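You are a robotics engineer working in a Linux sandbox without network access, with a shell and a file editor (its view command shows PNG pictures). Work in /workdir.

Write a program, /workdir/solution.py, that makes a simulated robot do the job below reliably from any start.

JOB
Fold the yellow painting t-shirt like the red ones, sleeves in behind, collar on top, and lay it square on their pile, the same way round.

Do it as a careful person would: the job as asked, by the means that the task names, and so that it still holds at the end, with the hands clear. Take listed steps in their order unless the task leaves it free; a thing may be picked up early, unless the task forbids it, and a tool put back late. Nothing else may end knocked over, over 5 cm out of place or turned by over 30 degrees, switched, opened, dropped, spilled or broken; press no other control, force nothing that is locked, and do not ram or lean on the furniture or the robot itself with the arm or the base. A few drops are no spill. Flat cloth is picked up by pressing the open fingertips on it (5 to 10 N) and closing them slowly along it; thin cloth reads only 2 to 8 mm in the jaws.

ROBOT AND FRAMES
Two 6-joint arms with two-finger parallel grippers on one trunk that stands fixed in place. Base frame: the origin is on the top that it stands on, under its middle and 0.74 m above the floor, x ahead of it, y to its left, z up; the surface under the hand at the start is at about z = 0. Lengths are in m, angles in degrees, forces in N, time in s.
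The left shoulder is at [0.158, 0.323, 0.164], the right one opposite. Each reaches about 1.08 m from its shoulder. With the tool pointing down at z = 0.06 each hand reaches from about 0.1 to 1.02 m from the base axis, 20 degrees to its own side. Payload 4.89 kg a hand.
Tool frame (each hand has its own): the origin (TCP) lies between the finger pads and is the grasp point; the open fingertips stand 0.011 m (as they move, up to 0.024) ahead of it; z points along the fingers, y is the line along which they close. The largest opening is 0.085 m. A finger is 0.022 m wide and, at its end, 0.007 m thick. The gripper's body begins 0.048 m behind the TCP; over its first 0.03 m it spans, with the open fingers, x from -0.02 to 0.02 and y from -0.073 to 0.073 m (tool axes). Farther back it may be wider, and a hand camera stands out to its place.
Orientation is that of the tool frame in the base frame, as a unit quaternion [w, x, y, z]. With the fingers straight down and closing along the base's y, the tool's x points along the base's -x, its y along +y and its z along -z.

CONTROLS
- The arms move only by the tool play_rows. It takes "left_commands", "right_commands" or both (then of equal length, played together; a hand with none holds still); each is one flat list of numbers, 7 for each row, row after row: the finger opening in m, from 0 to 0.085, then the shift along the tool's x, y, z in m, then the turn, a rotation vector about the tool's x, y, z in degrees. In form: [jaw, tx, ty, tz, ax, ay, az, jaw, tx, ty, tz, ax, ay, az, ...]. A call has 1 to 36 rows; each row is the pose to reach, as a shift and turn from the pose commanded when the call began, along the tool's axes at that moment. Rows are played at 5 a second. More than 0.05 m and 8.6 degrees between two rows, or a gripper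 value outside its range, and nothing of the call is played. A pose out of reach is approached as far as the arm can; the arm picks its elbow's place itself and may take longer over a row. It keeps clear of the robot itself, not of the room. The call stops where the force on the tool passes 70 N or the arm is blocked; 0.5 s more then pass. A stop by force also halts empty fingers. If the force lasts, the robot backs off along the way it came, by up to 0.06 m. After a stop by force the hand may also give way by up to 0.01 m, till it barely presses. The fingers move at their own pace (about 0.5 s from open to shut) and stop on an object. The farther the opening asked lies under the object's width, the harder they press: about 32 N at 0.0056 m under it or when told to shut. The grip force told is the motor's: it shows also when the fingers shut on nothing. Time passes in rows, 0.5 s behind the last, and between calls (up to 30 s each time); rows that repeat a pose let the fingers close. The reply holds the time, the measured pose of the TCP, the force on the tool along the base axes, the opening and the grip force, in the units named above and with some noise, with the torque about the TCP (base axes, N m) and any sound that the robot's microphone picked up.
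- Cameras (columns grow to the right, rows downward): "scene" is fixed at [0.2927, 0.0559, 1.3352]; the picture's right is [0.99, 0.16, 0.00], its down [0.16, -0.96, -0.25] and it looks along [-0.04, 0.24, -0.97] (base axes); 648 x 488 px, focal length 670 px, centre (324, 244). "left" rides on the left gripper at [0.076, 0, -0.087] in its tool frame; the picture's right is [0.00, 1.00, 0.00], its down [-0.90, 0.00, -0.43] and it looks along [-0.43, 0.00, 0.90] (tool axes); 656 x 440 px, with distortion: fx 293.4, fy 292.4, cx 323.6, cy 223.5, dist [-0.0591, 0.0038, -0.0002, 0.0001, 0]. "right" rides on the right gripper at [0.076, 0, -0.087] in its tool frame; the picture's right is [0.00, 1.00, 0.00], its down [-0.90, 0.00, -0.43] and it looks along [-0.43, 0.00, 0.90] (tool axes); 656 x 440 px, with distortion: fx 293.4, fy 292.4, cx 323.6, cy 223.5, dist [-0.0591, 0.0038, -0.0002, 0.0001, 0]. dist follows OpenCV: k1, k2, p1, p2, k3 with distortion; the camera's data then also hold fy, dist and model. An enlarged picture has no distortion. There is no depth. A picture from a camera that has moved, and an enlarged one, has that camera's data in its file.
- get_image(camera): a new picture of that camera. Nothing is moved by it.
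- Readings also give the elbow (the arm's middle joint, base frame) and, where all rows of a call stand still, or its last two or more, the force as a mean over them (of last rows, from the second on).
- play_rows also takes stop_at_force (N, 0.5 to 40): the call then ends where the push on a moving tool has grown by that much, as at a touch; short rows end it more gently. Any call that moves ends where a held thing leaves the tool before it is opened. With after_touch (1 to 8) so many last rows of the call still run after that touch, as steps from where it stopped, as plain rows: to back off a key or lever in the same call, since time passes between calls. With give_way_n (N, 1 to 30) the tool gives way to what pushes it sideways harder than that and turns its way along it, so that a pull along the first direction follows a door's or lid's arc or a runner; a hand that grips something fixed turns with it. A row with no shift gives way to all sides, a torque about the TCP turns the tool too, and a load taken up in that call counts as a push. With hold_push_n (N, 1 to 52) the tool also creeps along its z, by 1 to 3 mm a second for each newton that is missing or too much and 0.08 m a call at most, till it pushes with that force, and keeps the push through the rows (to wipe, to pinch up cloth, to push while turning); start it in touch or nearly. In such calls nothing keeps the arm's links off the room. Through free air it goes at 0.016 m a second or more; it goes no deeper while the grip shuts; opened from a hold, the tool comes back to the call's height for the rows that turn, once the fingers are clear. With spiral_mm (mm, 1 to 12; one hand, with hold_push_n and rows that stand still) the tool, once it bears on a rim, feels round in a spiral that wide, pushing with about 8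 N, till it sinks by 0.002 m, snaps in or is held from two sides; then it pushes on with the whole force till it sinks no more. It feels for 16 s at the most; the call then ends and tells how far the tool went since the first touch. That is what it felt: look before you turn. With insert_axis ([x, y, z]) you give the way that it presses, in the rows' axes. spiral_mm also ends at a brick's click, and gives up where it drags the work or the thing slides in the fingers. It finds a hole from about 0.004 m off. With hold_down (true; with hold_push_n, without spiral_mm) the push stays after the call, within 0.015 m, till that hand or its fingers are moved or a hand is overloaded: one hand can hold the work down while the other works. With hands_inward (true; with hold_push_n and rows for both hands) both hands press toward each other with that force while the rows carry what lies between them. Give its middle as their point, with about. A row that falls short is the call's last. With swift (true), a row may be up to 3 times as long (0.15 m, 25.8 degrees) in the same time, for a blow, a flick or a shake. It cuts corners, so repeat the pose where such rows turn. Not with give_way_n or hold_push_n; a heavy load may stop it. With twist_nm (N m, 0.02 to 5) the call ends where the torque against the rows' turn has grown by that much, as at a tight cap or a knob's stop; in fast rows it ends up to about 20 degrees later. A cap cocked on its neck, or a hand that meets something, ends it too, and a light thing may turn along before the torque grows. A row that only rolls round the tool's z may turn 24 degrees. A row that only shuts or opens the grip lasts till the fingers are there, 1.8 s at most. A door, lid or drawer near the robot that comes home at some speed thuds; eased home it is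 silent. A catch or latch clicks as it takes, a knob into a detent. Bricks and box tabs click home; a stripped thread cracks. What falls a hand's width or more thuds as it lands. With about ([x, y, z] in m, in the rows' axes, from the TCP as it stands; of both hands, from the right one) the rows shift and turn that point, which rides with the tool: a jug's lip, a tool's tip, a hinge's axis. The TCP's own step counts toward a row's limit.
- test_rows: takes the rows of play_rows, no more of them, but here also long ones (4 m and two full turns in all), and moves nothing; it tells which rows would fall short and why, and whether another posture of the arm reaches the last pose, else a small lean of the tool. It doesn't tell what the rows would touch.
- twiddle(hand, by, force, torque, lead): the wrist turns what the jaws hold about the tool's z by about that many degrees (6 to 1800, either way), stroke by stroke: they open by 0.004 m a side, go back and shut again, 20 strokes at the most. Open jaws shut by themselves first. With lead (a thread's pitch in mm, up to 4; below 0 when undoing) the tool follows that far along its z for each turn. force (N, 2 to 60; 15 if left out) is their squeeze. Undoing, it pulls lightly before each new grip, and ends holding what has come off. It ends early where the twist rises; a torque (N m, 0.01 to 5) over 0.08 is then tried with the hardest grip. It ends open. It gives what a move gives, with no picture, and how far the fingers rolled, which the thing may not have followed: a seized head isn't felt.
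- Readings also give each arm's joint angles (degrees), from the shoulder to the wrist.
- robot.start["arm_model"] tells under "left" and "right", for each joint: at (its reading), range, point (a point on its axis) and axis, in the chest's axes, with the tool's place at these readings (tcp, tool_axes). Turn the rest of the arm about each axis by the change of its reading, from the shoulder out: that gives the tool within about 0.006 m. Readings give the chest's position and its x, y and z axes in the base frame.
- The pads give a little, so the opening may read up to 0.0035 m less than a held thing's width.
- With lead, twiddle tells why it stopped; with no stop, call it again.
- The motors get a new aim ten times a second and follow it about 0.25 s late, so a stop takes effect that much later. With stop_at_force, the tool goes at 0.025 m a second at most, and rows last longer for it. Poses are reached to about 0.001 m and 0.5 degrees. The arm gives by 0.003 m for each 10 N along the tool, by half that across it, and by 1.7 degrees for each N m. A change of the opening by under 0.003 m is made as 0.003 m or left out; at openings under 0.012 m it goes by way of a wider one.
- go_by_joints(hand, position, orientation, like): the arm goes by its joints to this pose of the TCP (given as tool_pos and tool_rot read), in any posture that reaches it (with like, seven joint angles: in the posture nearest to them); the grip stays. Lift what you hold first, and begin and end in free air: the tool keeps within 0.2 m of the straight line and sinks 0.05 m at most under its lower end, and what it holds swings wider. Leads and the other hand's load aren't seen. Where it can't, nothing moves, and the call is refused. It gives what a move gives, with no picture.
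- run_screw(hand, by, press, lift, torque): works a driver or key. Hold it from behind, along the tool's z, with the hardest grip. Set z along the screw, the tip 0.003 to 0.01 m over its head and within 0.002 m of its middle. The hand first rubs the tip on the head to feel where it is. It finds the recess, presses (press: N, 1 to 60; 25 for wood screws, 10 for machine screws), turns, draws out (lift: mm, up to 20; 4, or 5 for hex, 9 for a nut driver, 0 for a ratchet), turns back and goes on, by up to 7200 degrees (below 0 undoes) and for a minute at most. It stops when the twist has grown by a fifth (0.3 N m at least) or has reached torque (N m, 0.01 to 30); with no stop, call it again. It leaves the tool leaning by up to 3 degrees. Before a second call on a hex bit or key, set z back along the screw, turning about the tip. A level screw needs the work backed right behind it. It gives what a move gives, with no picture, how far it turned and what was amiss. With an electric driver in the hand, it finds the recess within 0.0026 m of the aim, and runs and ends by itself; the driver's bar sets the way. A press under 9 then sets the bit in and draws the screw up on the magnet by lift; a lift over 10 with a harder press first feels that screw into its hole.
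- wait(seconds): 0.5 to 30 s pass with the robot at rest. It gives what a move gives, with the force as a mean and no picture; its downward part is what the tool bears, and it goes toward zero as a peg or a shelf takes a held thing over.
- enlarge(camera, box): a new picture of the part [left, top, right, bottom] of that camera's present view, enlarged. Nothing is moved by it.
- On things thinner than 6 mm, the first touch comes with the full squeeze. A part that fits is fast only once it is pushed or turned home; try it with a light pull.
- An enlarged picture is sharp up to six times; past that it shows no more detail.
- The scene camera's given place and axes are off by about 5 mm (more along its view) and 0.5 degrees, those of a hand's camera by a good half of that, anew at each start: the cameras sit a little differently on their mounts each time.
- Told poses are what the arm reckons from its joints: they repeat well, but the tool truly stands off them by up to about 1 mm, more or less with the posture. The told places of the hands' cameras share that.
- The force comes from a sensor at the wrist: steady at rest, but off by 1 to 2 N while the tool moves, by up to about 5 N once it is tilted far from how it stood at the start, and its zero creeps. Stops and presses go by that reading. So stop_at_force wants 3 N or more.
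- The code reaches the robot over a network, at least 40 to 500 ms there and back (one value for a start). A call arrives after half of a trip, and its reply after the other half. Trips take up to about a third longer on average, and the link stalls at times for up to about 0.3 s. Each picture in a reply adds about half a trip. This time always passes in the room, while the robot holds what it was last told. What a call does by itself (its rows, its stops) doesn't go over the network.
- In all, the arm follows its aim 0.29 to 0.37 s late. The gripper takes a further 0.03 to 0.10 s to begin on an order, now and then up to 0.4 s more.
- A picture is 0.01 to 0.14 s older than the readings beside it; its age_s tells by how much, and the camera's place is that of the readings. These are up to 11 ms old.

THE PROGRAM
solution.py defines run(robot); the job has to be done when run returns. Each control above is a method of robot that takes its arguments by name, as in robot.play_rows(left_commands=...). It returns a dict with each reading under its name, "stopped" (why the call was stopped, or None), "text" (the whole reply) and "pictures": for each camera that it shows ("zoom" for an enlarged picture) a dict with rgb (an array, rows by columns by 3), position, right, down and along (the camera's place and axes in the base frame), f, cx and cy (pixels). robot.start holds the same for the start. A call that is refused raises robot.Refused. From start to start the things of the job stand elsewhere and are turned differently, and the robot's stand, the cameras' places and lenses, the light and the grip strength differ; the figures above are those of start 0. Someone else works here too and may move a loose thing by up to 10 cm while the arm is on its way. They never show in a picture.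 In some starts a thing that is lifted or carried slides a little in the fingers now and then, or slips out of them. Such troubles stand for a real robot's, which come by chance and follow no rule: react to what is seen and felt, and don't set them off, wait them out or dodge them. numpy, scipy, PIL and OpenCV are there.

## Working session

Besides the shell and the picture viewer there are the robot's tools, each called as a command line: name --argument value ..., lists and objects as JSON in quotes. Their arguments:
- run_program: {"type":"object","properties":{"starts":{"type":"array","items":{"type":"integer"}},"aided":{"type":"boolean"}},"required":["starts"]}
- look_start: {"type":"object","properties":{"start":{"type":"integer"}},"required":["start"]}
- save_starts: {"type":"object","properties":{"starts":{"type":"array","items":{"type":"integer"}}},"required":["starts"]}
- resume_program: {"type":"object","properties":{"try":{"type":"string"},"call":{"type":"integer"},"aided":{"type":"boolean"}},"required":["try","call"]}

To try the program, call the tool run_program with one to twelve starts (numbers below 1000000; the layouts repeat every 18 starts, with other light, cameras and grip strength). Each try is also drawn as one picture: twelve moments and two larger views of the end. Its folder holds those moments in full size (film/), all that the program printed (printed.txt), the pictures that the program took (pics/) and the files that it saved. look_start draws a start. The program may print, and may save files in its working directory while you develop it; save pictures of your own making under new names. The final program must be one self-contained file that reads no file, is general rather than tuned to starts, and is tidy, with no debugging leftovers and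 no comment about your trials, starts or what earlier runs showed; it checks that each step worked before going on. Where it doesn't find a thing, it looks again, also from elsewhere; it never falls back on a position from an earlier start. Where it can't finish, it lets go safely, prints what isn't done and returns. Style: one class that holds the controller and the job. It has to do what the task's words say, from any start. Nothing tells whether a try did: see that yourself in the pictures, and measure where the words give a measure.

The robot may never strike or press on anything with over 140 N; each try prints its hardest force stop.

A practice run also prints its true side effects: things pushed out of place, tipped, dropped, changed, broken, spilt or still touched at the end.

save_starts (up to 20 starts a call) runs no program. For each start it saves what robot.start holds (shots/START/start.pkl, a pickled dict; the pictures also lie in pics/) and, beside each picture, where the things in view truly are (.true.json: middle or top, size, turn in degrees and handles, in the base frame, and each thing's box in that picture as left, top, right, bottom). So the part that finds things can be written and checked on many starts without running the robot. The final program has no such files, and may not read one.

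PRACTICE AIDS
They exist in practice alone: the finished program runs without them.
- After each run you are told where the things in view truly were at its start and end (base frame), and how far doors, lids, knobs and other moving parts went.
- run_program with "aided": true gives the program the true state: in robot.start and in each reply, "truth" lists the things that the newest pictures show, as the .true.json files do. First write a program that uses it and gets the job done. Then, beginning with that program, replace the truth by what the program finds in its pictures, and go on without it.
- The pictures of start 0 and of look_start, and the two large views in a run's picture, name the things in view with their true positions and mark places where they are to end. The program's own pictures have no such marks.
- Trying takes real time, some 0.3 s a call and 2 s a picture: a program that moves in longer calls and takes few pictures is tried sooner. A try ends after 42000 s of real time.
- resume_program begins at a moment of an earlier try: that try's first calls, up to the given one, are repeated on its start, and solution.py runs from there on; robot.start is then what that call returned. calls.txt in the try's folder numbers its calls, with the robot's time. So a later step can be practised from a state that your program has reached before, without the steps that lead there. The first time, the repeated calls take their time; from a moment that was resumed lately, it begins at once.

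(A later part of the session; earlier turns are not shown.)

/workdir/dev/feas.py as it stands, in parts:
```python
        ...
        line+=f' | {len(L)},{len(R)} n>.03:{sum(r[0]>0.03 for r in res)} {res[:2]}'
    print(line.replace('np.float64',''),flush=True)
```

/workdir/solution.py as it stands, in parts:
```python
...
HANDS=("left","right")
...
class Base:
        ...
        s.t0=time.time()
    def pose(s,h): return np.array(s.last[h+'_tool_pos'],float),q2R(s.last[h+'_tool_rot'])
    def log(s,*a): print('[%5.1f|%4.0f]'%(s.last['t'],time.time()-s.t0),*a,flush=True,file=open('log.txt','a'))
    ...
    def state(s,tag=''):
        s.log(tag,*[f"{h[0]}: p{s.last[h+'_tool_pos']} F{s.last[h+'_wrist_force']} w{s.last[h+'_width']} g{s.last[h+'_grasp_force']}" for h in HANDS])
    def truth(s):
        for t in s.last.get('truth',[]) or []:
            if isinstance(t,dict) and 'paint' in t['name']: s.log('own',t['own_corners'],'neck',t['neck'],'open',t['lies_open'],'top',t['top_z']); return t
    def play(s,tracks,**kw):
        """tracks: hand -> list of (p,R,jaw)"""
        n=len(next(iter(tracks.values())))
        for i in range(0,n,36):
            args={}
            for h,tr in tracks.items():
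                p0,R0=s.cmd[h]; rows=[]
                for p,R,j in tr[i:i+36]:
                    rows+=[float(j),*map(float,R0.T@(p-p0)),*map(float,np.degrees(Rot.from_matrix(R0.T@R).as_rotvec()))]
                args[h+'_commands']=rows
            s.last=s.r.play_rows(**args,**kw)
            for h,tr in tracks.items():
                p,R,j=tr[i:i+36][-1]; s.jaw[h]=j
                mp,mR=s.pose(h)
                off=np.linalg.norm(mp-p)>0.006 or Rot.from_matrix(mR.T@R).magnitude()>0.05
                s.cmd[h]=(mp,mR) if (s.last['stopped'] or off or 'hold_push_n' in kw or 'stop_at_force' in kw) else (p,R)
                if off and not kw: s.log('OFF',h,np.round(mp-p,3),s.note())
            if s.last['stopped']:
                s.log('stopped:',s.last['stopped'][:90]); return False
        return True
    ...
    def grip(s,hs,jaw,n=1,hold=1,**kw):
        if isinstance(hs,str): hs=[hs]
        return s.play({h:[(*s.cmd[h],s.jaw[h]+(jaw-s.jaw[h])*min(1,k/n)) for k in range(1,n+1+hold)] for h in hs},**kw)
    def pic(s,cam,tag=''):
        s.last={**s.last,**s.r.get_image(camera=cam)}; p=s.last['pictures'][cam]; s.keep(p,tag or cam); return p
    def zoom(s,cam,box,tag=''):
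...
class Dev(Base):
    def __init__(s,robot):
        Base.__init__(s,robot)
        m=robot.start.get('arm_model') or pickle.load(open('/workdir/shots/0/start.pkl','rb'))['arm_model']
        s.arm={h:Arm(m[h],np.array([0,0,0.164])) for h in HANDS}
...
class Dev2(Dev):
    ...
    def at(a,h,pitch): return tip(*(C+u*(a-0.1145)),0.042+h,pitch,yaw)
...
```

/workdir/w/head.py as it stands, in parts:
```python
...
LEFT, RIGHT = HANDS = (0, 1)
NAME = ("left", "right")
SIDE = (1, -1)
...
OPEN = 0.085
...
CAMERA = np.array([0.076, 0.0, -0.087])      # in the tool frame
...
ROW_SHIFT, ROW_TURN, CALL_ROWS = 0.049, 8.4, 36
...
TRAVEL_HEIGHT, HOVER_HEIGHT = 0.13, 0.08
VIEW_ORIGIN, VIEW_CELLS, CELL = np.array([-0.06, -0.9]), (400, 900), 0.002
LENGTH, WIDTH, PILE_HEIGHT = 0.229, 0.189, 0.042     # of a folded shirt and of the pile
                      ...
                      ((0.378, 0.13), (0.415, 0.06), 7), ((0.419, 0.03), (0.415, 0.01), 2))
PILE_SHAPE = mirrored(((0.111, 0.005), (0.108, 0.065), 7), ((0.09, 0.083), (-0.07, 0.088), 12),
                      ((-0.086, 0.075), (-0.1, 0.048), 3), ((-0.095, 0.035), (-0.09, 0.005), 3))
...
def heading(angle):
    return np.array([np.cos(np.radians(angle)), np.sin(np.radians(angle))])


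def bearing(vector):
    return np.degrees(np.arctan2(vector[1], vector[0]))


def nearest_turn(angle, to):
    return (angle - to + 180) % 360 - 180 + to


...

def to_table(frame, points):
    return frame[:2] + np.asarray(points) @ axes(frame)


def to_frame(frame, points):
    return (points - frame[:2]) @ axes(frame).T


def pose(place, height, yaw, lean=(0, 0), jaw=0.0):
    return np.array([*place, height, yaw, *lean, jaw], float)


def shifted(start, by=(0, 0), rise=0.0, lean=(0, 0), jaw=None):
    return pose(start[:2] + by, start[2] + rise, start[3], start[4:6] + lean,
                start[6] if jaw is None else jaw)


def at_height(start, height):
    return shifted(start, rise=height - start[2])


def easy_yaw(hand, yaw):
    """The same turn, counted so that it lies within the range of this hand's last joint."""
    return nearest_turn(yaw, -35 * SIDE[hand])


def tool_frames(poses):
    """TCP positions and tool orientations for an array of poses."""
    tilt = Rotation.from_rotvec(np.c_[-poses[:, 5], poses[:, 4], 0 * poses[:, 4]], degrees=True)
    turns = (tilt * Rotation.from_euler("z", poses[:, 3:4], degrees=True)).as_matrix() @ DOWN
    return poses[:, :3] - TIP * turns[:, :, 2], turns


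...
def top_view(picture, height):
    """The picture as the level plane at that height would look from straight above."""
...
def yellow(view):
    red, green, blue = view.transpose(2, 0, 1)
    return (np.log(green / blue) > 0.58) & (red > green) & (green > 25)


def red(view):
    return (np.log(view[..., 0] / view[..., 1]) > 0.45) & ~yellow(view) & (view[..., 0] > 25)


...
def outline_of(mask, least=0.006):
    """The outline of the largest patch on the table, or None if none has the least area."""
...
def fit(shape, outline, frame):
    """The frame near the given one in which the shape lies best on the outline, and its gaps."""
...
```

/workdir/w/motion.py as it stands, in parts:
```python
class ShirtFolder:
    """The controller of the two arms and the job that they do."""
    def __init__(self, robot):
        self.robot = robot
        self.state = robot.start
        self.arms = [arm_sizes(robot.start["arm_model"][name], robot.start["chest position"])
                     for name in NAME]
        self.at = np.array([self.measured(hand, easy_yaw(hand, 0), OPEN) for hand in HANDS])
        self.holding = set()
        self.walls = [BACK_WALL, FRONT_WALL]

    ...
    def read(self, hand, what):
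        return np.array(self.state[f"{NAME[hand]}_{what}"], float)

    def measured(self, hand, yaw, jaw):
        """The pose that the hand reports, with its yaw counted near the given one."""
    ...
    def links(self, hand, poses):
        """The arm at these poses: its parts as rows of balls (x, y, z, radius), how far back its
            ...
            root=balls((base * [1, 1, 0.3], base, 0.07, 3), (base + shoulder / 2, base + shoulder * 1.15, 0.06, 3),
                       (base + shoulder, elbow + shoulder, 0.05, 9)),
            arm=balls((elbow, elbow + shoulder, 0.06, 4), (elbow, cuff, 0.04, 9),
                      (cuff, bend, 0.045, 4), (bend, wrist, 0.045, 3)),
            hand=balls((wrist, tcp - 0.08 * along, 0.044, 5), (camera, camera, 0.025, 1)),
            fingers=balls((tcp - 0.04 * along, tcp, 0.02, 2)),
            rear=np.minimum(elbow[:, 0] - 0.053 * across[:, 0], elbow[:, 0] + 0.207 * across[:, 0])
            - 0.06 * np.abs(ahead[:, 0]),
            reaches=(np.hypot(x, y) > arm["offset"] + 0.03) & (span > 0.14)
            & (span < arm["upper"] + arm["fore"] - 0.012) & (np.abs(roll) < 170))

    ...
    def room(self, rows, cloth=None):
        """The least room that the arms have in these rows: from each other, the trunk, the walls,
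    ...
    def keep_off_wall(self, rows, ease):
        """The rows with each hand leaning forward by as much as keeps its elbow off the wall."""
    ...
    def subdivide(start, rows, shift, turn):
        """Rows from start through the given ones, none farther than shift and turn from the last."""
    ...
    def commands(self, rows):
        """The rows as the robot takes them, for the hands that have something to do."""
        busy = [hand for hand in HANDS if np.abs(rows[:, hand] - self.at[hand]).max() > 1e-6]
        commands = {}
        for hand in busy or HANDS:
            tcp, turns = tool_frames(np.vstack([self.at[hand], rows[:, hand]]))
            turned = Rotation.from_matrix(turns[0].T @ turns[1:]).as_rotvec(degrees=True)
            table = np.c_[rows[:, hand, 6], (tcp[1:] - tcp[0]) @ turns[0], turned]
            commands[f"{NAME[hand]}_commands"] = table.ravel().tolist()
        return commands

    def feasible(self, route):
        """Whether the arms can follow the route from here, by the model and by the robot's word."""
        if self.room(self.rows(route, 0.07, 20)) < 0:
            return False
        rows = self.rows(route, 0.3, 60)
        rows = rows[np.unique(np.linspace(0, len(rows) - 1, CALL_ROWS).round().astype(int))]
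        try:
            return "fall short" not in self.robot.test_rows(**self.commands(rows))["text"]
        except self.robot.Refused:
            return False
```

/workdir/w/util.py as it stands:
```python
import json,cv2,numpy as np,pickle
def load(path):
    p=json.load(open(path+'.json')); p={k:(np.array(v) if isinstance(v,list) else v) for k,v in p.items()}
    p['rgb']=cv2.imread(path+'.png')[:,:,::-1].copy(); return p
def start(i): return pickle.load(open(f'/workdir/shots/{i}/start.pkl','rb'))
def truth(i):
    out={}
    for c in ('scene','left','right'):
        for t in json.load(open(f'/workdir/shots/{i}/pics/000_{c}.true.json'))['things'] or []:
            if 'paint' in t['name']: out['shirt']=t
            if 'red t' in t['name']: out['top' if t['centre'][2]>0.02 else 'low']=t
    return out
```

```bash
cd /workdir/w && python3 t2.py 3 7 11 | sed 's/np.float64//g'
```

```text
3 0 0 [   0.27   -0.59 -178.  ] (np.int64(0), ((0.0), 70, -20, 35), [-1.0]) (0, (-1.0, 70, 70, 70), [-1.0])
3 0 0.08 [   0.27   -0.51 -178.  ] (np.int64(0), ((0.015), 70, 0, 35), [-1.0]) (0, (-1.0, 70, 70, 70), [-1.0])
3 0 0.24 [   0.26   -0.35 -178.  ] (np.int64(2), ((0.091), 70, -20, 35), [-1.0]) (0, (-1.0, 70, 70, 70), [-1.0])
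3 0 0.32 [   0.26   -0.27 -178.  ] (np.int64(7), ((0.111), 70, 0, 35), [-1.0]) (0, (-1.0, 70, 70, 70), [-1.0])
3 -0.1 0 [   0.37   -0.58 -178.  ] (np.int64(2), ((0.044), 70, 0, 55), [-1.0]) (0, (-1.0, 70, 70, 70), [-1.0])
3 -0.1 0.08 [   0.37   -0.5  -178.  ] (np.int64(4), ((0.058), 70, 0, 55), [-1.0]) (0, (-1.0, 70, 70, 70), [-1.0])
3 -0.1 0.16 [   0.36   -0.42 -178.  ] (np.int64(8), ((0.073), 70, 25, 35), [-1.0]) (0, (-1.0, 70, 70, 70), [-1.0])
3 -0.1 0.24 [   0.36   -0.34 -178.  ] (np.int64(11), ((0.092), 70, -20, 55), [(0.001)]) (0, (-1.0, 70, 70, 70), [-1.0])
3 -0.1 0.32 [   0.36   -0.26 -178.  ] (np.int64(14), ((0.119), 70, 0, 55), [(0.039)]) (0, (-1.0, 70, 70, 70), [-1.0])
3 -0.2 0 [   0.47   -0.58 -178.  ] (np.int64(4), ((0.097), 70, 0, 55), [-1.0]) (0, (-1.0, 70, 70, 70), [-1.0])
3 -0.2 0.08 [   0.47   -0.5  -178.  ] (np.int64(12), ((0.098), 70, 25, 55), [(0.03)]) (0, (-1.0, 70, 70, 70), [-1.0])
3 -0.2 0.16 [   0.46   -0.42 -178.  ] (np.int64(17), ((0.11), 70, 25, 55), [(0.042)]) (0, (-1.0, 70, 70, 70), [-1.0])
3 -0.2 0.24 [   0.46   -0.34 -178.  ] (np.int64(17), ((0.126), 70, 25, 55), [(0.066)]) (0, (-1.0, 70, 70, 70), [-1.0])
3 -0.2 0.32 [   0.46   -0.26 -178.  ] (np.int64(28), ((0.129), 70, 50, 55), [(0.095)]) (0, (-1.0, 70, 70, 70), [-1.0])
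3 -0.3 0.08 [   0.57   -0.5  -178.  ] (np.int64(3), ((0.061), 50, 25, 55), [-1.0]) (0, (-1.0, 70, 70, 70), [-1.0])
3 -0.3 0.16 [   0.56   -0.42 -178.  ] (np.int64(11), ((0.084), 25, 25, 55), [(0.084)]) (0, (-1.0, 70, 70, 70), [-1.0])
3 -0.3 0.24 [   0.56   -0.34 -178.  ] (np.int64(12), ((0.095), 25, 25, 55), [(0.095)]) (np.int64(0), ((-0.03), 70, -20, 70), [-1.0])
3 -0.3 0.32 [   0.56   -0.26 -178.  ] (np.int64(16), ((0.107), 25, 25, 55), [(0.107)]) (np.int64(2), ((0.055), 70, -20, 55), [-1.0])
7 -0.1 0.08 [   0.32   -0.52 -157.  ] (np.int64(0), ((0.021), 70, -20, 35), [-1.0]) (0, (-1.0, 70, 70, 70), [-1.0])
7 -0.1 0.24 [   0.25   -0.37 -157.  ] (np.int64(0), ((0.018), 70, -20, 35), [-1.0]) (0, (-1.0, 70, 70, 70), [-1.0])
7 -0.1 0.32 [   0.22   -0.3  -157.  ] (np.int64(1), ((0.06), 70, -20, 35), [-1.0]) (0, (-1.0, 70, 70, 70), [-1.0])
7 -0.2 0 [   0.44   -0.55 -157.  ] (np.int64(2), ((0.043), 70, 0, 35), [-1.0]) (0, (-1.0, 70, 70, 70), [-1.0])
7 -0.2 0.08 [   0.41   -0.48 -157.  ] (np.int64(4), ((0.049), 70, 0, 35), [-1.0]) (0, (-1.0, 70, 70, 70), [-1.0])
7 -0.2 0.16 [   0.38   -0.41 -157.  ] (np.int64(8), ((0.079), 70, 0, 35), [-1.0]) (0, (-1.0, 70, 70, 70), [-1.0])
7 -0.2 0.24 [   0.35   -0.33 -157.  ] (np.int64(10), ((0.098), 70, 0, 35), [-1.0]) (0, (-1.0, 70, 70, 70), [-1.0])
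7 -0.2 0.32 [   0.31   -0.26 -157.  ] (np.int64(14), ((0.117), 70, 25, 35), [-1.0]) (0, (-1.0, 70, 70, 70), [-1.0])
7 -0.3 0 [   0.53   -0.52 -157.  ] (np.int64(6), ((0.09), 70, 0, 35), [-1.0]) (np.int64(0), ((-0.019), 70, -20, 55), [-1.0])
7 -0.3 0.08 [   0.5    -0.44 -157.  ] (np.int64(9), ((0.083), 70, 0, 35), [-1.0]) (0, (-1.0, 70, 70, 70), [-1.0])
7 -0.3 0.16 [   0.47   -0.37 -157.  ] (np.int64(12), ((0.098), 70, 0, 55), [-1.0]) (0, (-1.0, 70, 70, 70), [-1.0])
7 -0.3 0.24 [   0.44   -0.29 -157.  ] (np.int64(18), ((0.123), 70, 25, 55), [(0.072)]) (0, (-1.0, 70, 70, 70), [-1.0])
7 -0.3 0.32 [   0.41   -0.22 -157.  ] (np.int64(18), ((0.127), 70, 25, 55), [(0.115)]) (0, (-1.0, 70, 70, 70), [-1.0])
11 -0.2 0 [   0.42   -0.58 -152.  ] (np.int64(0), ((0.021), 70, 0, 35), [-1.0]) (0, (-1.0, 70, 70, 70), [-1.0])
11 -0.2 0.08 [   0.38   -0.51 -152.  ] (np.int64(0), ((0.028), 70, 0, 35), [-1.0]) (0, (-1.0, 70, 70, 70), [-1.0])
11 -0.2 0.16 [   0.34   -0.44 -152.  ] (np.int64(4), ((0.056), 70, 0, 35), [-1.0]) (0, (-1.0, 70, 70, 70), [-1.0])
11 -0.2 0.24 [   0.3    -0.37 -152.  ] (np.int64(2), ((0.083), 70, -20, 35), [-1.0]) (0, (-1.0, 70, 70, 70), [-1.0])
11 -0.2 0.32 [   0.27   -0.3  -152.  ] (np.int64(5), ((0.081), 70, 0, 35), [-1.0]) (0, (-1.0, 70, 70, 70), [-1.0])
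11 -0.3 0 [   0.5    -0.54 -152.  ] (np.int64(4), ((0.066), 70, 0, 35), [-1.0]) (0, (-1.0, 70, 70, 70), [-1.0])
11 -0.3 0.08 [   0.47   -0.46 -152.  ] (np.int64(6), ((0.062), 70, 0, 35), [-1.0]) (0, (-1.0, 70, 70, 70), [-1.0])
11 -0.3 0.16 [   0.43   -0.39 -152.  ] (np.int64(8), ((0.083), 70, 0, 35), [-1.0]) (0, (-1.0, 70, 70, 70), [-1.0])
11 -0.3 0.24 [   0.39   -0.32 -152.  ] (np.int64(14), ((0.119), 70, 25, 35), [-1.0]) (0, (-1.0, 70, 70, 70), [-1.0])
11 -0.3 0.32 [   0.35   -0.25 -152.  ] (np.int64(18), ((0.119), 70, 25, 35), [(0.085)]) (0, (-1.0, 70, 70, 70), [-1.0])
```

```bash
cd /workdir/w && cat > motion2.py <<'EOF'
    def play(self, route, shift=ROW_SHIFT):
        """Move along the route. Raises RuntimeError where an arm is stopped or the cloth is lost."""
        rows = self.rows(route, shift)
        while len(rows):
            batch, rows = rows[:CALL_ROWS], rows[CALL_ROWS:]
            self.state = self.robot.play_rows(**self.commands(batch))
            self.at = batch[-1].copy()
            stopped = self.state["stopped"]
            if stopped or self.error() > 0.015:
                reached = self.readings(batch[-1])
                row = np.abs((batch - reached)[..., :6] * [1, 1, 1, 0.005, 0.005, 0.005]).sum(axis=(1, 2)).argmin()
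                self.at = self.readings(batch[row])
                if "left the tool" not in str(stopped):
                    raise RuntimeError(f"an arm did not get where it should ({stopped or 'it fell short'})")
                rest = [*batch[row + 1:], *rows]
                rows = self.subdivide(self.at, rest, shift, ROW_TURN) if rest else []
            if not all(self.has_cloth(hand) for hand in self.holding):
                raise RuntimeError("the shirt slipped out of a hand")

    def readings(self, near):
        return np.array([self.measured(hand, near[hand, 3], near[hand, 6]) for hand in HANDS])

    def error(self):
        return np.linalg.norm((self.readings(self.at) - self.at)[:, :3], axis=1).max()

    def has_cloth(self, hand):
        return 0.001 < self.read(hand, "width") < 0.03

    def ways_to(self, goal):
        """Routes through free air to the poses of the goal, the simplest first."""
        def raised(step):
            return {hand: at_height(p, max(p[2], TRAVEL_HEIGHT)) for hand, p in step.items()}

        up, over = raised(dict(enumerate(self.at))), raised(goal)
        rest = {hand: pose((0.44, 0.3 * SIDE[hand]), 0.22, -70 * SIDE[hand], jaw=self.at[hand, 6])
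                for hand in HANDS}
        in_turn = [[{hand: p} for hand, p in order] for order in itertools.permutations(over.items())]
        for detour in ([], [rest], *([{hand: rest[hand]}] for hand in HANDS)):
            for across in ([over], *in_turn[:2 * len(goal) - 2]):
                route = [up, *detour, *across, {**up, **goal}]
                yield [step for step in route if step is not up or self.at[:, 2].min() < TRAVEL_HEIGHT]

    def within_reach(self, route):
        """Whether the model lets the arms follow the route, once they stand at its first step."""
        first = np.array([route[0].get(hand, self.at[hand]) for hand in HANDS])
        start = self.keep_off_wall(first[None], 0)[0]
        return self.room(self.rows(route, 0.07, 20, start)) >= 0

    def approach(self, routes, purpose):
        """Go to the first step of the first route that can be followed, and return that route."""
        for route in routes:
            if self.within_reach(route):
                for way in self.ways_to(route[0]):
                    if self.feasible(way + route[1:]):
                        self.play(way)
                        if self.error() > 0.0015:
                            self.at = self.readings(self.at)
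                        return route
        raise RuntimeError(f"the arms find no way to {purpose}")

    def parking_places(self, hand):
        """Poses out of the other hand's way, the nearest to the work first."""
        side = SIDE[hand]
        for place, height, yaw in (((0.42, 0.42), 0.2, -70), ((0.45, 0.65), 0.3, -30), ((0.3, 0.82), 0.36, 0)):
            yield pose((place[0], side * place[1]), height, side * yaw, jaw=self.at[hand, 6])

    def alone(self, hand, route):
        """The route of one hand, once for each place at which the other hand can wait."""
        for parked in self.parking_places(1 - hand):
            yield [{hand: route[0], 1 - hand: parked}, *({hand: p} for p in route[1:])]

    # The cameras

    def views(self, spot, radius):
        """Steps that put a hand's camera over the spot, with nothing of the arms in its way."""
        height = radius / 0.42
        cone = np.array([[[*(spot + share * radius * heading(angle)), (1 - share) * height, 0.01]
                          for share in (0.4, 0.6, 0.8) for angle in range(0, 360, 30)]])
        near = RIGHT if spot[1] < -0.2 else LEFT
        for hand, yaw in itertools.product((near, 1 - near), (0, -40, 40, -80)):
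            looking = pose((0, 0), 0, SIDE[hand] * yaw, 11.5 * heading(SIDE[hand] * yaw), OPEN)
            tcp, turns = tool_frames(looking[None])
            looking[:3] = [*spot, height] - tcp[0] - turns[0] @ CAMERA
            for route in self.alone(hand, [looking]):
                rows = self.keep_off_wall(np.array([[route[0][LEFT], route[0][RIGHT]]]), 0)
                if abs(rows[0, hand, 4] - looking[4]) < 6 and self.room(rows, cone) >= 0:
                    yield route

    def picture(self, hand):
        return self.robot.get_image(camera=NAME[hand])["pictures"][NAME[hand]]

    def look(self, spot, radius):
        """A picture from above that shows the table within the radius of the spot."""
        step, = self.approach(self.views(spot, radius), "look at the table")
        return self.picture(max(HANDS, key=lambda hand: step[hand][2] + step[hand][6] - np.linalg.norm(step[hand][:2] - spot)))

    # Handling cloth

    def pinch(self, grips, inward):
        """Press the open fingertips on the cloth and shut them along it, drifting inward."""
        before = {hand: self.read(hand, "wrist_force")[2] for hand in grips}
        self.play([{hand: shifted(grip, rise=rise) for hand, grip in grips.items()} for rise in (0.022, 0.01, 0)])
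        for _ in range(3):
            push = {hand: self.read(hand, "wrist_force")[2] - before[hand] for hand in grips}
            amiss = {hand: force - 7.5 for hand, force in push.items() if not 3.5 < force < 14}
            if not amiss:
                break
            self.play([{hand: shifted(self.at[hand], rise=0.0004 * excess) for hand, excess in amiss.items()}])
        opening = max(grip[6] for grip in grips.values())
        jaws = [*np.arange(opening - 0.007, 0.0115, -0.007), 0, 0]
        self.play([{hand: shifted(self.at[hand], 0.009 * share * inward[hand], 0.003 * share, jaw=jaw) for hand in grips}
                   for share, jaw in zip(np.linspace(0, 1, len(jaws) + 1)[1:], jaws)])
        self.holding = {hand for hand in grips if self.has_cloth(hand)}
        return len(self.holding) == len(grips)

    @staticmethod
    def stroke(ends, onward, jaw=0.03):
        """A route that lets go at these poses and strokes the edge flat in the given directions."""
        moves = ((0.002, 0), (0.004, 0), (0.006, 0.001), (0.025, 0.005), (0.045, 0.01), (0.05, 0.05))
        return [{hand: shifted(end, by * onward[hand], rise, jaw=jaw) for hand, end in ends.items()}
                for by, rise in moves]

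    def release(self, route):
        self.holding = set()
        self.play(route)

    # The pile

    def pile_frame(self, view, outline):
        """The frame of the top shirt: its middle, and the direction from its collar to its fold."""
        centre, _, angle = cv2.minAreaRect(outline.astype(np.float32))
        fits = [fit(PILE_SHAPE, outline, np.array([*centre, angle + turn])) for turn in range(0, 360, 90)]
        creases = np.abs(cv2.Laplacian(cv2.GaussianBlur(np.log(view[..., 0]), (0, 0), 1), cv2.CV_32F))
        ring = np.array([(-0.092, 0) + radius * heading(angle) for radius in np.arange(0.03, 0.065, 0.003)
                         for angle in range(-60, 61, 5)])

        def collar_score(candidate):
            frame, gaps = candidate
            cells = np.round((to_table(frame, ring) - VIEW_ORIGIN) / CELL).astype(int)
            return creases[tuple(np.clip(cells, 0, np.subtract(VIEW_CELLS, 1)).T)].mean() / (gaps.mean() + 0.002)

        frame, gaps = max(fits, key=collar_score)
        return frame if gaps.mean() < 0.006 else None

    @staticmethod
    def track(start, goal, count):
        """The frames along the arc that carries the start frame into the goal frame."""
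        turn = nearest_turn(goal[2] - start[2], 0)
        shares = np.linspace(0, 1, count)
        spin = 1j * np.radians(turn + 1e-3)
        path = complex(*(goal - start)[:2]) * np.expm1(spin * shares) / np.expm1(spin)
        return start + np.c_[path.real, path.imag, turn * shares]

    def pushes(self, start, goal):
        """Routes on which open fingers, low against one face of the pile, steer it to the goal."""
        frames = self.track(start, goal, 9)
        step = to_frame(start, self.track(start, goal, 200)[1, :2])
        face = 90 * round(bearing(step) / 90)
        skew = np.radians(bearing(step) - face)
        bend = np.radians(frames[-1, 2] - frames[0, 2]) / (199 * np.linalg.norm(step))
        depth = (WIDTH if face % 180 else LENGTH) / 2
        contact = -depth * np.tan(skew) - 0.0064 * bend / np.cos(skew)

        def pushing(hand, turn, frame, back, height):
            ahead = frame[2] + face
            place = frame[:2] - (depth + 0.006 + back) * heading(ahead) + contact * heading(ahead + 90)
            yaw = easy_yaw(hand, start[2] + face + turn) + frame[2] - start[2]
            return pose(place + 0.013 * np.sin(np.radians(22)) * heading(ahead), height - 0.012, yaw, -22 * heading(ahead), OPEN)

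        near = LEFT if start[1] + goal[1] > 0 else RIGHT
        for hand, turn in itertools.product((near, 1 - near), (180, 0)):
            route = [pushing(hand, turn, start, 0.035, 0.1), pushing(hand, turn, start, 0.03, 0.012),
                     *(pushing(hand, turn, frame, 0, 0.008) for frame in frames),
                     pushing(hand, turn, frames[-1], 0.03, 0.012), pushing(hand, turn, frames[-1], 0.04, 0.1)]
            yield from self.alone(hand, route)

    def slide(self, start, goal):
        route = self.approach(self.pushes(start, goal), "slide the pile")
        self.play(route[1:2])
        self.play(route[2:-2], 0.02)
        self.play(route[-2:])

EOF
cat > shim.py <<'EOF'


# ---------------------------------------------------------------- development only
import pickle, time
class Spy:
    def __init__(s, robot):
        s.r = robot; s.Refused = robot.Refused; s.start = dict(robot.start); s.t0 = time.time(); s.t = s.start['t']; s.truth = s.start.get('truth'); s.n = 0
        if 'arm_model' not in s.start: s.start['arm_model'] = pickle.load(open('/workdir/shots/0/start.pkl', 'rb'))['arm_model']
    def log(s, *a): print('[%5.1f|%4.0f|%3d]' % (s.t, time.time() - s.t0, s.n), *a, flush=True, file=open('log.txt', 'a'))
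    def show(s):
        for t in s.truth or []:
            if 'paint' in t['name']: s.log('   own', t['own_corners'], 'neck', t['neck'], 'open', t['lies_open'], 'top', t['top_z'])
            if 'red t' in t['name']: s.log('   red', t['centre'], t['yaw'] - 90)
    def __getattr__(s, name):
        def call(**k):
            r = getattr(s.r, name)(**k); s.n += 1; s.t = r.get('t', s.t); s.truth = r.get('truth', s.truth)
            if name == 'play_rows':
                n = len(next(iter(k.values()))) // 7
                s.log('rows', n, *[f"{h[0]}{np.round(r[h+'_tool_pos'],3)} F{r[h+'_wrist_force']} w{r[h+'_width']}" for h in NAME if h + '_commands' in k], (r['stopped'] or '')[:150], ' '.join(l[:150] for l in r['text'].split('\n') if 'short' in l or 'sound' in l))
            elif name == 'test_rows':
                if 'short' in r['text']: s.log('test', r['text'][:130].replace('\n', ' '))
            else:
                s.log(name, k.get('camera', ''))
                if name == 'get_image': s.show()
            return r
        return call
EOF
cat > x1.py <<'EOF'
def run(robot):
    spy=Spy(robot); s=ShirtFolder(spy); s.walls[1]=9; s.at[RIGHT,6]=0.03
    def pile(spot):
        v=top_view(s.look(spot,0.17),0.034); f=s.pile_frame(v,outline_of(red(v))); spy.log('pile',f.round(3)); return f
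    p0=pile(np.array([0.31,0.43]))
    s.slide(p0,np.array([0.39,0.255,18.]))
    p=pile(np.array([0.39,0.255]))
    c=outline_of(yellow(top_view(s.look(np.array([0.4,0]),0.17),0.012)))
    k=c[(c[:,0]>0.31)&(c[:,0]<0.36)]; G={}
    for h in HANDS:
        y=SIDE[h]*((k[:,1]*SIDE[h]).max()-0.024); e=c[np.abs(c[:,1]-y)<0.003]; G[h]=pose(e[np.argmin(e[:,0])]+0.008*X,0,-90*SIDE[h],jaw=0.047)
    half=np.linalg.norm((G[0]-G[1])[:2])/2; spy.log(G,half)
    def P(a,h,toe,pitch):
        o={}
        for hand in HANDS:
            side=SIDE[hand]; d=p[2]+side*toe
            o[hand]=pose(to_table(p,(a-LENGTH/2,side*half)),PILE_HEIGHT+h,easy_yaw(hand,d-90*side),pitch*heading(d))
        return o
    lift=[{h:shifted(G[h],a*X,z,l*X,0) for h in HANDS} for a,z,l in((0.03,0.07,0),(0.1,0.16,0),(0.14,0.29,25))]
    over=[P(0.06,0.25,10,35),P(0,0.235,10,40)]; lay=[P(0.005,0.19,10,40),P(0.1,0.1,10,30),P(0.185,0.035,10,15),P(0.203,0.016,10,10)]
    rel=s.stroke(lay[-1],{h:heading(p[2]) for h in HANDS})
    s.approach([[{h:at_height(G[h],HOVER_HEIGHT) for h in HANDS},G,*lift,*over,*lay,*rel]],'x')
    spy.log(s.pinch(G,{h:X for h in HANDS}))
    s.play(lift+over+over[-1:]*3); s.play(lay,0.025); s.picture(LEFT); s.release(rel)
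    s.look(p[:2],0.17); spy.enlarge(camera='left',box=[200,40,460,260])
    s.approach([[{RIGHT:pose((0.5,-0.02),0.08,110,45*heading(-80),OPEN),LEFT:pose((0.45,0.6),0.3,-30,jaw=OPEN)}]],'y'); s.picture(RIGHT)
    s.slide(p,p0); s.look(p0[:2],0.17)
EOF
cat > mock.py <<'EOF'
# kinematic stand-in: python3 mock.py start  (pictures are drawn from simple polygons)
import sys,os,runpy,copy; sys.path.insert(0,'/workdir/w')
from util import *
from scipy.spatial.transform import Rotation as Rot
class Refused(Exception): pass
class Mock:
    Refused=Refused
    def __init__(s,i,things):
        s.start=start(i); s.t=0; s.things=things; s.P={}; s.w={}
        for h in('left','right'): s.P[h]=np.array(s.start[h+'_tool_pos']),Rot.from_quat(np.roll(s.start[h+'_tool_rot'],-1)).as_matrix(); s.w[h]=0.085
    def rep(s):
        r={'stopped':None,'text':'','t':s.t}
        for h,(p,R) in s.P.items():
            r[h+'_tool_pos']=np.round(p,4).tolist(); r[h+'_tool_rot']=np.roll(Rot.from_matrix(R).as_quat(),1).tolist(); r[h+'_wrist_force']=[0,0,7 if p[2]<0.028 else 0]; r[h+'_width']=round(max(0.005,s.w[h]),3)
        return r
    def play_rows(s,**k):
        for h in s.P:
            if h+'_commands' in k:
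                rows=np.reshape(k[h+'_commands'],(-1,7)); p0,R0=s.P[h]; n=len(rows); assert n<=36
                for r in rows:
                    p,R=p0+R0@r[1:4],R0@Rot.from_rotvec(np.radians(r[4:])).as_matrix()
                    assert np.linalg.norm(p-s.P[h][0])<=0.05 and np.degrees(Rot.from_matrix(R.T@s.P[h][1]).magnitude())<=8.6 and 0<=r[0]<=0.085
                    s.P[h]=p,R; s.w[h]=r[0]
        s.t+=0.7+0.2*n; return s.rep()
    def get_image(s,camera):
        p,R=s.P[camera]; C=np.array([[0,1,0],[-0.9018,0,-0.4322],[-0.4322,0,0.9018]])@R.T
        pic=dict(position=p+R@[0.076,0,-0.087],right=C[0],down=C[1],along=C[2],f=293.,cx=328,cy=220); im=np.full((440,656,3),(200,170,135),np.uint8)
        for col,z,poly in (s.things() if callable(s.things) else s.things):
            d=(np.c_[poly,np.full(len(poly),z)]-pic['position'])@C.T
            if (d[:,2]>0.01).all(): cv2.fillPoly(im,[np.round((d[:,:2]/d[:,2:]*293+[327.5,219.5])*16).astype(np.int32)],col,cv2.LINE_AA,4)
        pic['rgb']=im; return {'pictures':{camera:pic}}
    def enlarge(s,camera,box): return {'pictures':{'zoom':s.get_image(camera)['pictures'][camera]}}
    def test_rows(s,**k): return {'text':''}
def pile_polys(G,f):
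    S=G['PILE_SHAPE']; n=len(S)//2; poly=np.vstack([S[:n],S[n:][::-1]]); a=np.radians(np.arange(-80,81,10))
    ring=np.vstack([np.c_[np.cos(a),np.sin(a)]*0.05,np.c_[np.cos(a),np.sin(a)][::-1]*0.047])+[-0.092,0]
    return [((190,80,80),0.034,G['to_table'](f,poly)),((150,60,60),0.034,G['to_table'](f,ring))]
EOF
cat head.py motion.py motion2.py shim.py x1.py > ../solution.py; cat > t3.py <<'EOF'
from mock import *
os.makedirs('/tmp/mock',exist_ok=True); os.chdir('/tmp/mock'); open('log.txt','w')
G=runpy.run_path('/workdir/solution.py'); n=[0]
def things():
    n[0]+=1
    return pile_polys(G,np.array([0.31,0.433,-5] if n[0]==1 else [0.39,0.255,18]))+[((220,170,50),0.012,np.array([[.29,-.09],[.29,.1],[.52,.1],[.52,-.09]]))]
m=Mock(0,things); m.P={'left':(np.array([0.47,0,0.409]),Rot.from_euler('y',25.6,degrees=True).as_matrix()@G['DOWN']),'right':(np.array([0.42,-0.42,0.2]),Rot.from_euler('z',90,degrees=True).as_matrix()@G['DOWN'])}; m.start.update(m.rep())
try: G['run'](m)
finally: print(open('log.txt').read())
EOF
python3 t3.py
```

```text
[  2.9|   0|  2] rows 11 l[0.367 0.43  0.304] F[0, 0, 0] w0.085 r[ 0.42  -0.42   0.224] F[0, 0, 0] w0.03  
[  2.9|   0|  3] get_image left
[  2.9|   0|  3] pile [3.10000e-01 4.33000e-01 3.55079e+02]
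Traceback (most recent call last):
  File "/workdir/w/t3.py", line 8, in <module>
    try: G['run'](m)
         ~~~~~~~~^^^
  File "/workdir/solution.py", line 543, in run
    s.slide(p0,np.array([0.39,0.255,18.]))
    ~~~~~~~^^^^^^^^^^^^^^^^^^^^^^^^^^^^^^^
  File "/workdir/solution.py", line 507, in slide
    route = self.approach(self.pushes(start, goal), "slide the pile")
  File "/workdir/solution.py", line 388, in approach
    raise RuntimeError(f"the arms find no way to {purpose}")
RuntimeError: the arms find no way to slide the pile
```

```bash
cd /workdir/w && cat > dbg.py <<'EOF'
import numpy as np
def why(s,G,rows):
    out={}; B=[]
    for h in (0,1):
        L=s.links(h,rows[:,h]); mv=np.concatenate([L['arm'],L['hand']],1); B.append(np.concatenate([L['root'],mv,L['fingers']],1))
        out[h]=dict(reach=np.flatnonzero(~L['reaches']).tolist(),rear=L['rear'].min().round(3),post=(np.hypot(mv[...,0],mv[...,1])-mv[...,3]-0.05).min().round(3),front=(mv[...,0]+mv[...,3]).max().round(3),low=(mv[...,2]-mv[...,3]).min().round(3),own=s.gap(L['hand'],L['root']).min().round(3),lean=np.abs(rows[:,h,4]).max().round())
    out['gap']=s.gap(*B).min().round(3); return str(out).replace('np.float64','')
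EOF
cat > t4.py <<'EOF'
from mock import *; from dbg import why
G=runpy.run_path('/workdir/solution.py'); s=G['ShirtFolder'](Mock(0,[])); s.walls[1]=9
for r in list(s.pushes(np.array([0.31,0.433,355.]),np.array([0.39,0.255,18.])))[::3]:
    first=np.array([r[0][0],r[0][1]]); st=s.keep_off_wall(first[None],0)[0]
    print(np.round([list(x.values())[0] for x in r[2:-2:4]],3).tolist()); print(why(s,G,s.rows(r,0.07,20,st)))
EOF
python3 t4.py
```

```text
[[0.275, 0.532, -0.004, 85.0, 1.917, 21.916, 0.085], [0.286, 0.43, -0.004, 96.5, -2.49, 21.859, 0.085], [0.319, 0.332, -0.004, 108.0, -6.798, 20.923, 0.085]]
{0: {'reach': [9, 10, 11, 12], 'rear': (-0.214), 'post': (-0.003), 'front': (0.353), 'low': (0.048), 'own': (0.03), 'lean': (7.0)}, 1: {'reach': [], 'rear': (-0.15), 'post': (0.129), 'front': (0.465), 'low': (0.26), 'own': (0.259), 'lean': (0.0)}, 'gap': (0.235)}
[[0.275, 0.532, -0.004, -95.0, 1.917, 21.916, 0.085], [0.286, 0.43, -0.004, -83.5, -2.49, 21.859, 0.085], [0.319, 0.332, -0.004, -72.0, -6.798, 20.923, 0.085]]
{0: {'reach': [9, 10, 11, 12], 'rear': (-0.214), 'post': (-0.003), 'front': (0.351), 'low': (0.045), 'own': (0.043), 'lean': (7.0)}, 1: {'reach': [], 'rear': (-0.15), 'post': (0.129), 'front': (0.465), 'low': (0.26), 'own': (0.259), 'lean': (0.0)}, 'gap': (0.235)}
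[[0.275, 0.532, -0.004, 85.0, 1.917, 21.916, 0.085], [0.286, 0.43, -0.004, 96.5, -2.49, 21.859, 0.085], [0.319, 0.332, -0.004, 108.0, -6.798, 20.923, 0.085]]
{0: {'reach': [], 'rear': (-0.151), 'post': (0.129), 'front': (0.465), 'low': (0.26), 'own': (0.259), 'lean': (0.0)}, 1: {'reach': [0, 1, 2, 3, 4, 5, 6, 7, 8, 9, 13, 14], 'rear': (-0.022), 'post': (-0.045), 'front': (0.428), 'low': (0.048), 'own': (0.328), 'lean': (7.0)}, 'gap': (-0.034)}
[[0.275, 0.532, -0.004, -95.0, 1.917, 21.916, 0.085], [0.286, 0.43, -0.004, -83.5, -2.49, 21.859, 0.085], [0.319, 0.332, -0.004, -72.0, -6.798, 20.923, 0.085]]
{0: {'reach': [], 'rear': (-0.151), 'post': (0.129), 'front': (0.465), 'low': (0.26), 'own': (0.259), 'lean': (0.0)}, 1: {'reach': [0, 1, 2, 3, 4, 5, 6, 7, 8, 9, 13, 14], 'rear': (-0.022), 'post': (-0.045), 'front': (0.428), 'low': (0.045), 'own': (0.358), 'lean': (7.0)}, 'gap': (-0.034)}
```

```bash
cd /workdir/w && sed -i 's/(span > 0.14)/(span > 0.125)/' motion.py && python3 - <<'EOF'
s=open('motion2.py').read()
s=s.replace("        contact = -depth * np.tan(skew) - 0.0064 * bend / np.cos(skew)\n","        contact = -depth * np.tan(skew) - 0.0064 * bend / np.cos(skew)\n        contact -= np.clip(contact, -0.025, 0.025)\n")
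open('motion2.py','w').write(s)
EOF
cat head.py motion.py motion2.py shim.py x1.py > ../solution.py; python3 t4.py | head -2; python3 t3.py
```

```text
[[0.299, 0.53, -0.004, 85.0, 1.917, 21.916, 0.085], [0.311, 0.433, -0.004, 96.5, -2.49, 21.859, 0.085], [0.342, 0.34, -0.004, 108.0, -6.798, 20.923, 0.085]]
{0: {'reach': [], 'rear': (-0.198), 'post': (0.033), 'front': (0.376), 'low': (0.048), 'own': (0.064), 'lean': (7.0)}, 1: {'reach': [], 'rear': (-0.15), 'post': (0.129), 'front': (0.465), 'low': (0.26), 'own': (0.259), 'lean': (0.0)}, 'gap': (0.264)}
[  2.9|   0|  2] rows 11 l[0.367 0.43  0.304] F[0, 0, 0] w0.085 r[ 0.42  -0.42   0.224] F[0, 0, 0] w0.03  
[  2.9|   0|  3] get_image left
[  2.9|   0|  3] pile [3.10000e-01 4.33000e-01 3.55079e+02]
[  6.2|   0|  5] rows 13 l[0.303 0.574 0.11 ] F[0, 0, 0] w0.085  
[  7.3|   0|  6] rows 2 l[0.303 0.569 0.022] F[0, 0, 7] w0.085  
[ 11.6|   0|  7] rows 18 l[0.34  0.349 0.018] F[0, 0, 7] w0.085  
[ 12.9|   0|  8] rows 3 l[0.327 0.387 0.11 ] F[0, 0, 0] w0.085  
[ 17.0|   0| 10] rows 17 l[0.447 0.255 0.304] F[0, 0, 0] w0.085  
[ 17.0|   0| 11] get_image left
[ 17.0|   0| 11] pile [ 0.39   0.255 18.058]
[ 19.1|   0| 13] rows 7 l[ 0.457 -0.     0.304] F[0, 0, 0] w0.085  
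[ 19.1|   0| 14] get_image left
[ 19.1|   0| 14] {0: array([ 2.98e-01,  7.80e-02,  0.00e+00, -9.00e+01,  0.00e+00,  0.00e+00,
        4.70e-02]), 1: array([ 2.98e-01, -6.40e-02,  0.00e+00,  9.00e+01,  0.00e+00,  0.00e+00,
        4.70e-02])} 0.07100000000000001
[ 22.6|   0| 16] rows 14 l[0.298 0.078 0.104] F[0, 0, 0] w0.047 r[ 0.298 -0.064  0.104] F[0, 0, 0] w0.047  
[ 24.1|   0| 17] rows 4 l[0.298 0.078 0.024] F[0, 0, 7] w0.047 r[ 0.298 -0.064  0.024] F[0, 0, 7] w0.047  
[ 26.2|   0| 18] rows 7 l[0.307 0.078 0.027] F[0, 0, 7] w0.005 r[ 0.307 -0.064  0.027] F[0, 0, 7] w0.005  
[ 26.2|   0| 18] True
[ 30.9|   0| 19] rows 20 l[0.273 0.294 0.295] F[0, 0, 0] w0.005 r[0.318 0.154 0.295] F[0, 0, 0] w0.005  
[ 34.6|   0| 20] rows 15 l[0.456 0.352 0.082] F[0, 0, 0] w0.005 r[0.5   0.216 0.082] F[0, 0, 0] w0.005  
[ 34.6|   0| 21] get_image left
[ 36.5|   0| 22] rows 6 l[0.503 0.368 0.132] F[0, 0, 0] w0.03 r[0.548 0.231 0.132] F[0, 0, 0] w0.03  
[ 40.6|   0| 24] rows 17 l[0.447 0.255 0.304] F[0, 0, 0] w0.085 r[ 0.42  -0.42   0.224] F[0, 0, 0] w0.03  
[ 40.6|   0| 25] get_image left
[ 40.6|   0| 26] enlarge left
[ 43.5|   0| 28] rows 11 l[0.45  0.6   0.324] F[0, 0, 0] w0.085 r[ 0.503 -0.037  0.097] F[0, 0, 0] w0.085  
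[ 43.5|   0| 29] get_image right
[ 47.0|   0| 31] rows 14 l[0.433 0.122 0.11 ] F[0, 0, 0] w0.085 r[ 0.42  -0.42   0.224] F[0, 0, 0] w0.085  
[ 48.1|   0| 32] rows 2 l[0.432 0.127 0.022] F[0, 0, 7] w0.085  
[ 52.4|   0| 33] rows 18 l[0.301 0.329 0.018] F[0, 0, 7] w0.085  
[ 53.7|   0| 34] rows 3 l[0.298 0.289 0.11 ] F[0, 0, 0] w0.085  
[ 57.4|   0| 36] rows 15 l[0.367 0.433 0.304] F[0, 0, 0] w0.085  
[ 57.4|   0| 37] get_image left
```

resume_program --try "015_start0" --call 79 --aided true

```text
start 0: the program crashed; ended at 179 s after 75 calls; force stops 0; side effects: none; picture: runs/018_start0/film.png
truly, at the start (base frame, m): painting t-shirt middle [0.231, 0.147, 0.026], its own corners (two of the hem, then the upper outer ends) [[0.212, 0.146, 0.001], [0.266, 0.107, 0.001], [0.301, 0.082, 0.005], [0.141, 0.188, 0.001]], the middle of its top edge [0.277, 0.042, 0.001], 24% lying open; teal box left front ear middle [0.47, 0.622, 0.002], turned to -0.0 degrees (shut 90.0, open 0.0); teal box left side middle [0.382, 0.622, 0.002], turned to 0.0 degrees (shut 90.0, open 0.0); teal box front wall middle [0.468, 0.745, 0.002], turned to -0.0 degrees (shut 90.0, open 0.0); teal box wall top middle [0.493, 0.745, 0.002], turned to -0.0 degrees (shut 90.0, open 0.0); teal box inner wall middle [0.517, 0.745, 0.002], turned to 0.0 degrees (shut 90.0, open 0.0); teal box middle [0.382, 0.745, 0.002], turned 90.0 degrees; teal box left back ear middle [0.297, 0.622, 0.002], turned to 0.0 degrees (shut 90.0, open 0.0); teal box back wall middle [0.296, 0.745, 0.002], turned to -0.0 degrees (shut 90.0, open 0.0); folded red t-shirt middle [0.31, 0.433, 0.031], turned 85.0 degrees; teal box right front ear middle [0.47, 0.868, 0.002], turned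 to -0.0 degrees (shut 90.0, open 0.0); folded red t-shirt middle [0.3, 0.435, 0.01], turned 83.0 degrees; teal box left lid wing middle [0.213, 0.632, 0.002], turned to 0.0 degrees (shut 90.0, open 0.0); teal box right side middle [0.382, 0.868, 0.002], turned to 0.0 degrees (shut 90.0, open 0.0); teal box lid middle [0.216, 0.745, 0.002], turned to -0.0 degrees (shut 90.0, open 0.0); teal box right back ear middle [0.297, 0.868, 0.002], turned to 0.0 degrees (shut 90.0, open 0.0)
truly, at the end (base frame, m): painting t-shirt middle [0.388, 0.006, 0.014], its own corners (two of the hem, then the upper outer ends) [[0.468, -0.015, 0.012], [0.461, 0.016, 0.007], [0.428, 0.015, 0.012], [0.401, 0.019, 0.016]], the middle of its top edge [0.511, 0.012, 0.002], 30% lying open; folded red t-shirt middle [0.31, 0.433, 0.031], turned 85.0 degrees; folded red t-shirt middle [0.3, 0.435, 0.01], turned 83.0 degrees; teal box left side middle [0.382, 0.622, 0.002], turned to 0.0 degrees (shut 90.0, open 0.0); teal box left back ear middle [0.297, 0.622, 0.002], turned to 0.0 degrees (shut 90.0, open 0.0); teal box left front ear middle [0.47, 0.622, 0.002], turned to -0.0 degrees (shut 90.0, open 0.0); teal box left lid wing middle [0.213, 0.632, 0.002], turned to 0.0 degrees (shut 90.0, open 0.0); teal box middle [0.382, 0.745, 0.002], turned 90.0 degrees; teal box back wall middle [0.296, 0.745, 0.002], turned to -0.0 degrees (shut 90.0, open 0.0); teal box front wall middle [0.468, 0.745, 0.002], turned to -0.0 degrees (shut 90.0, open 0.0)
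truly, parts that move: teal box left front ear turns from 90 (shut) to 0 (open) degrees: -0 at the start, -0 to -0 on the way, -0 at the end; teal box left side turns from 90 (shut) to 0 (open) degrees: 0 at the start, 0 to 0 on the way, 0 at the end; teal box front wall turns from 90 (shut) to 0 (open) degrees: -0 at the start, -0 to -0 on the way, -0 at the end; teal box wall top turns from 90 (shut) to 0 (open) degrees: -0 at the start, -0 to -0 on the way, -0 at the end; teal box inner wall turns from 90 (shut) to 0 (open) degrees: 0 at the start, 0 to 0 on the way, 0 at the end; teal box left back ear turns from 90 (shut) to 0 (open) degrees: 0 at the start, 0 to 0 on the way, 0 at the end; teal box back wall turns from 90 (shut) to 0 (open) degrees: -0 at the start, -0 to -0 on the way, -0 at the end; teal box right front ear turns from 90 (shut) to 0 (open) degrees: -0 at the start, -0 to -0 on the way, -0 at the end
Traceback (most recent call last):
  File "solution.py", line 544, in run
    s.slide(p0,np.array([0.39,0.255,18.]))
    ~~~~~~~^^^^^^^^^^^^^^^^^^^^^^^^^^^^^^^
  File "solution.py", line 508, in slide
    route = self.approach(self.pushes(start, goal), "slide the pile")
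  File "solution.py", line 388, in approach
    raise RuntimeError(f"the arms find no way to {purpose}")
RuntimeError: the arms find no way to slide the pile
```

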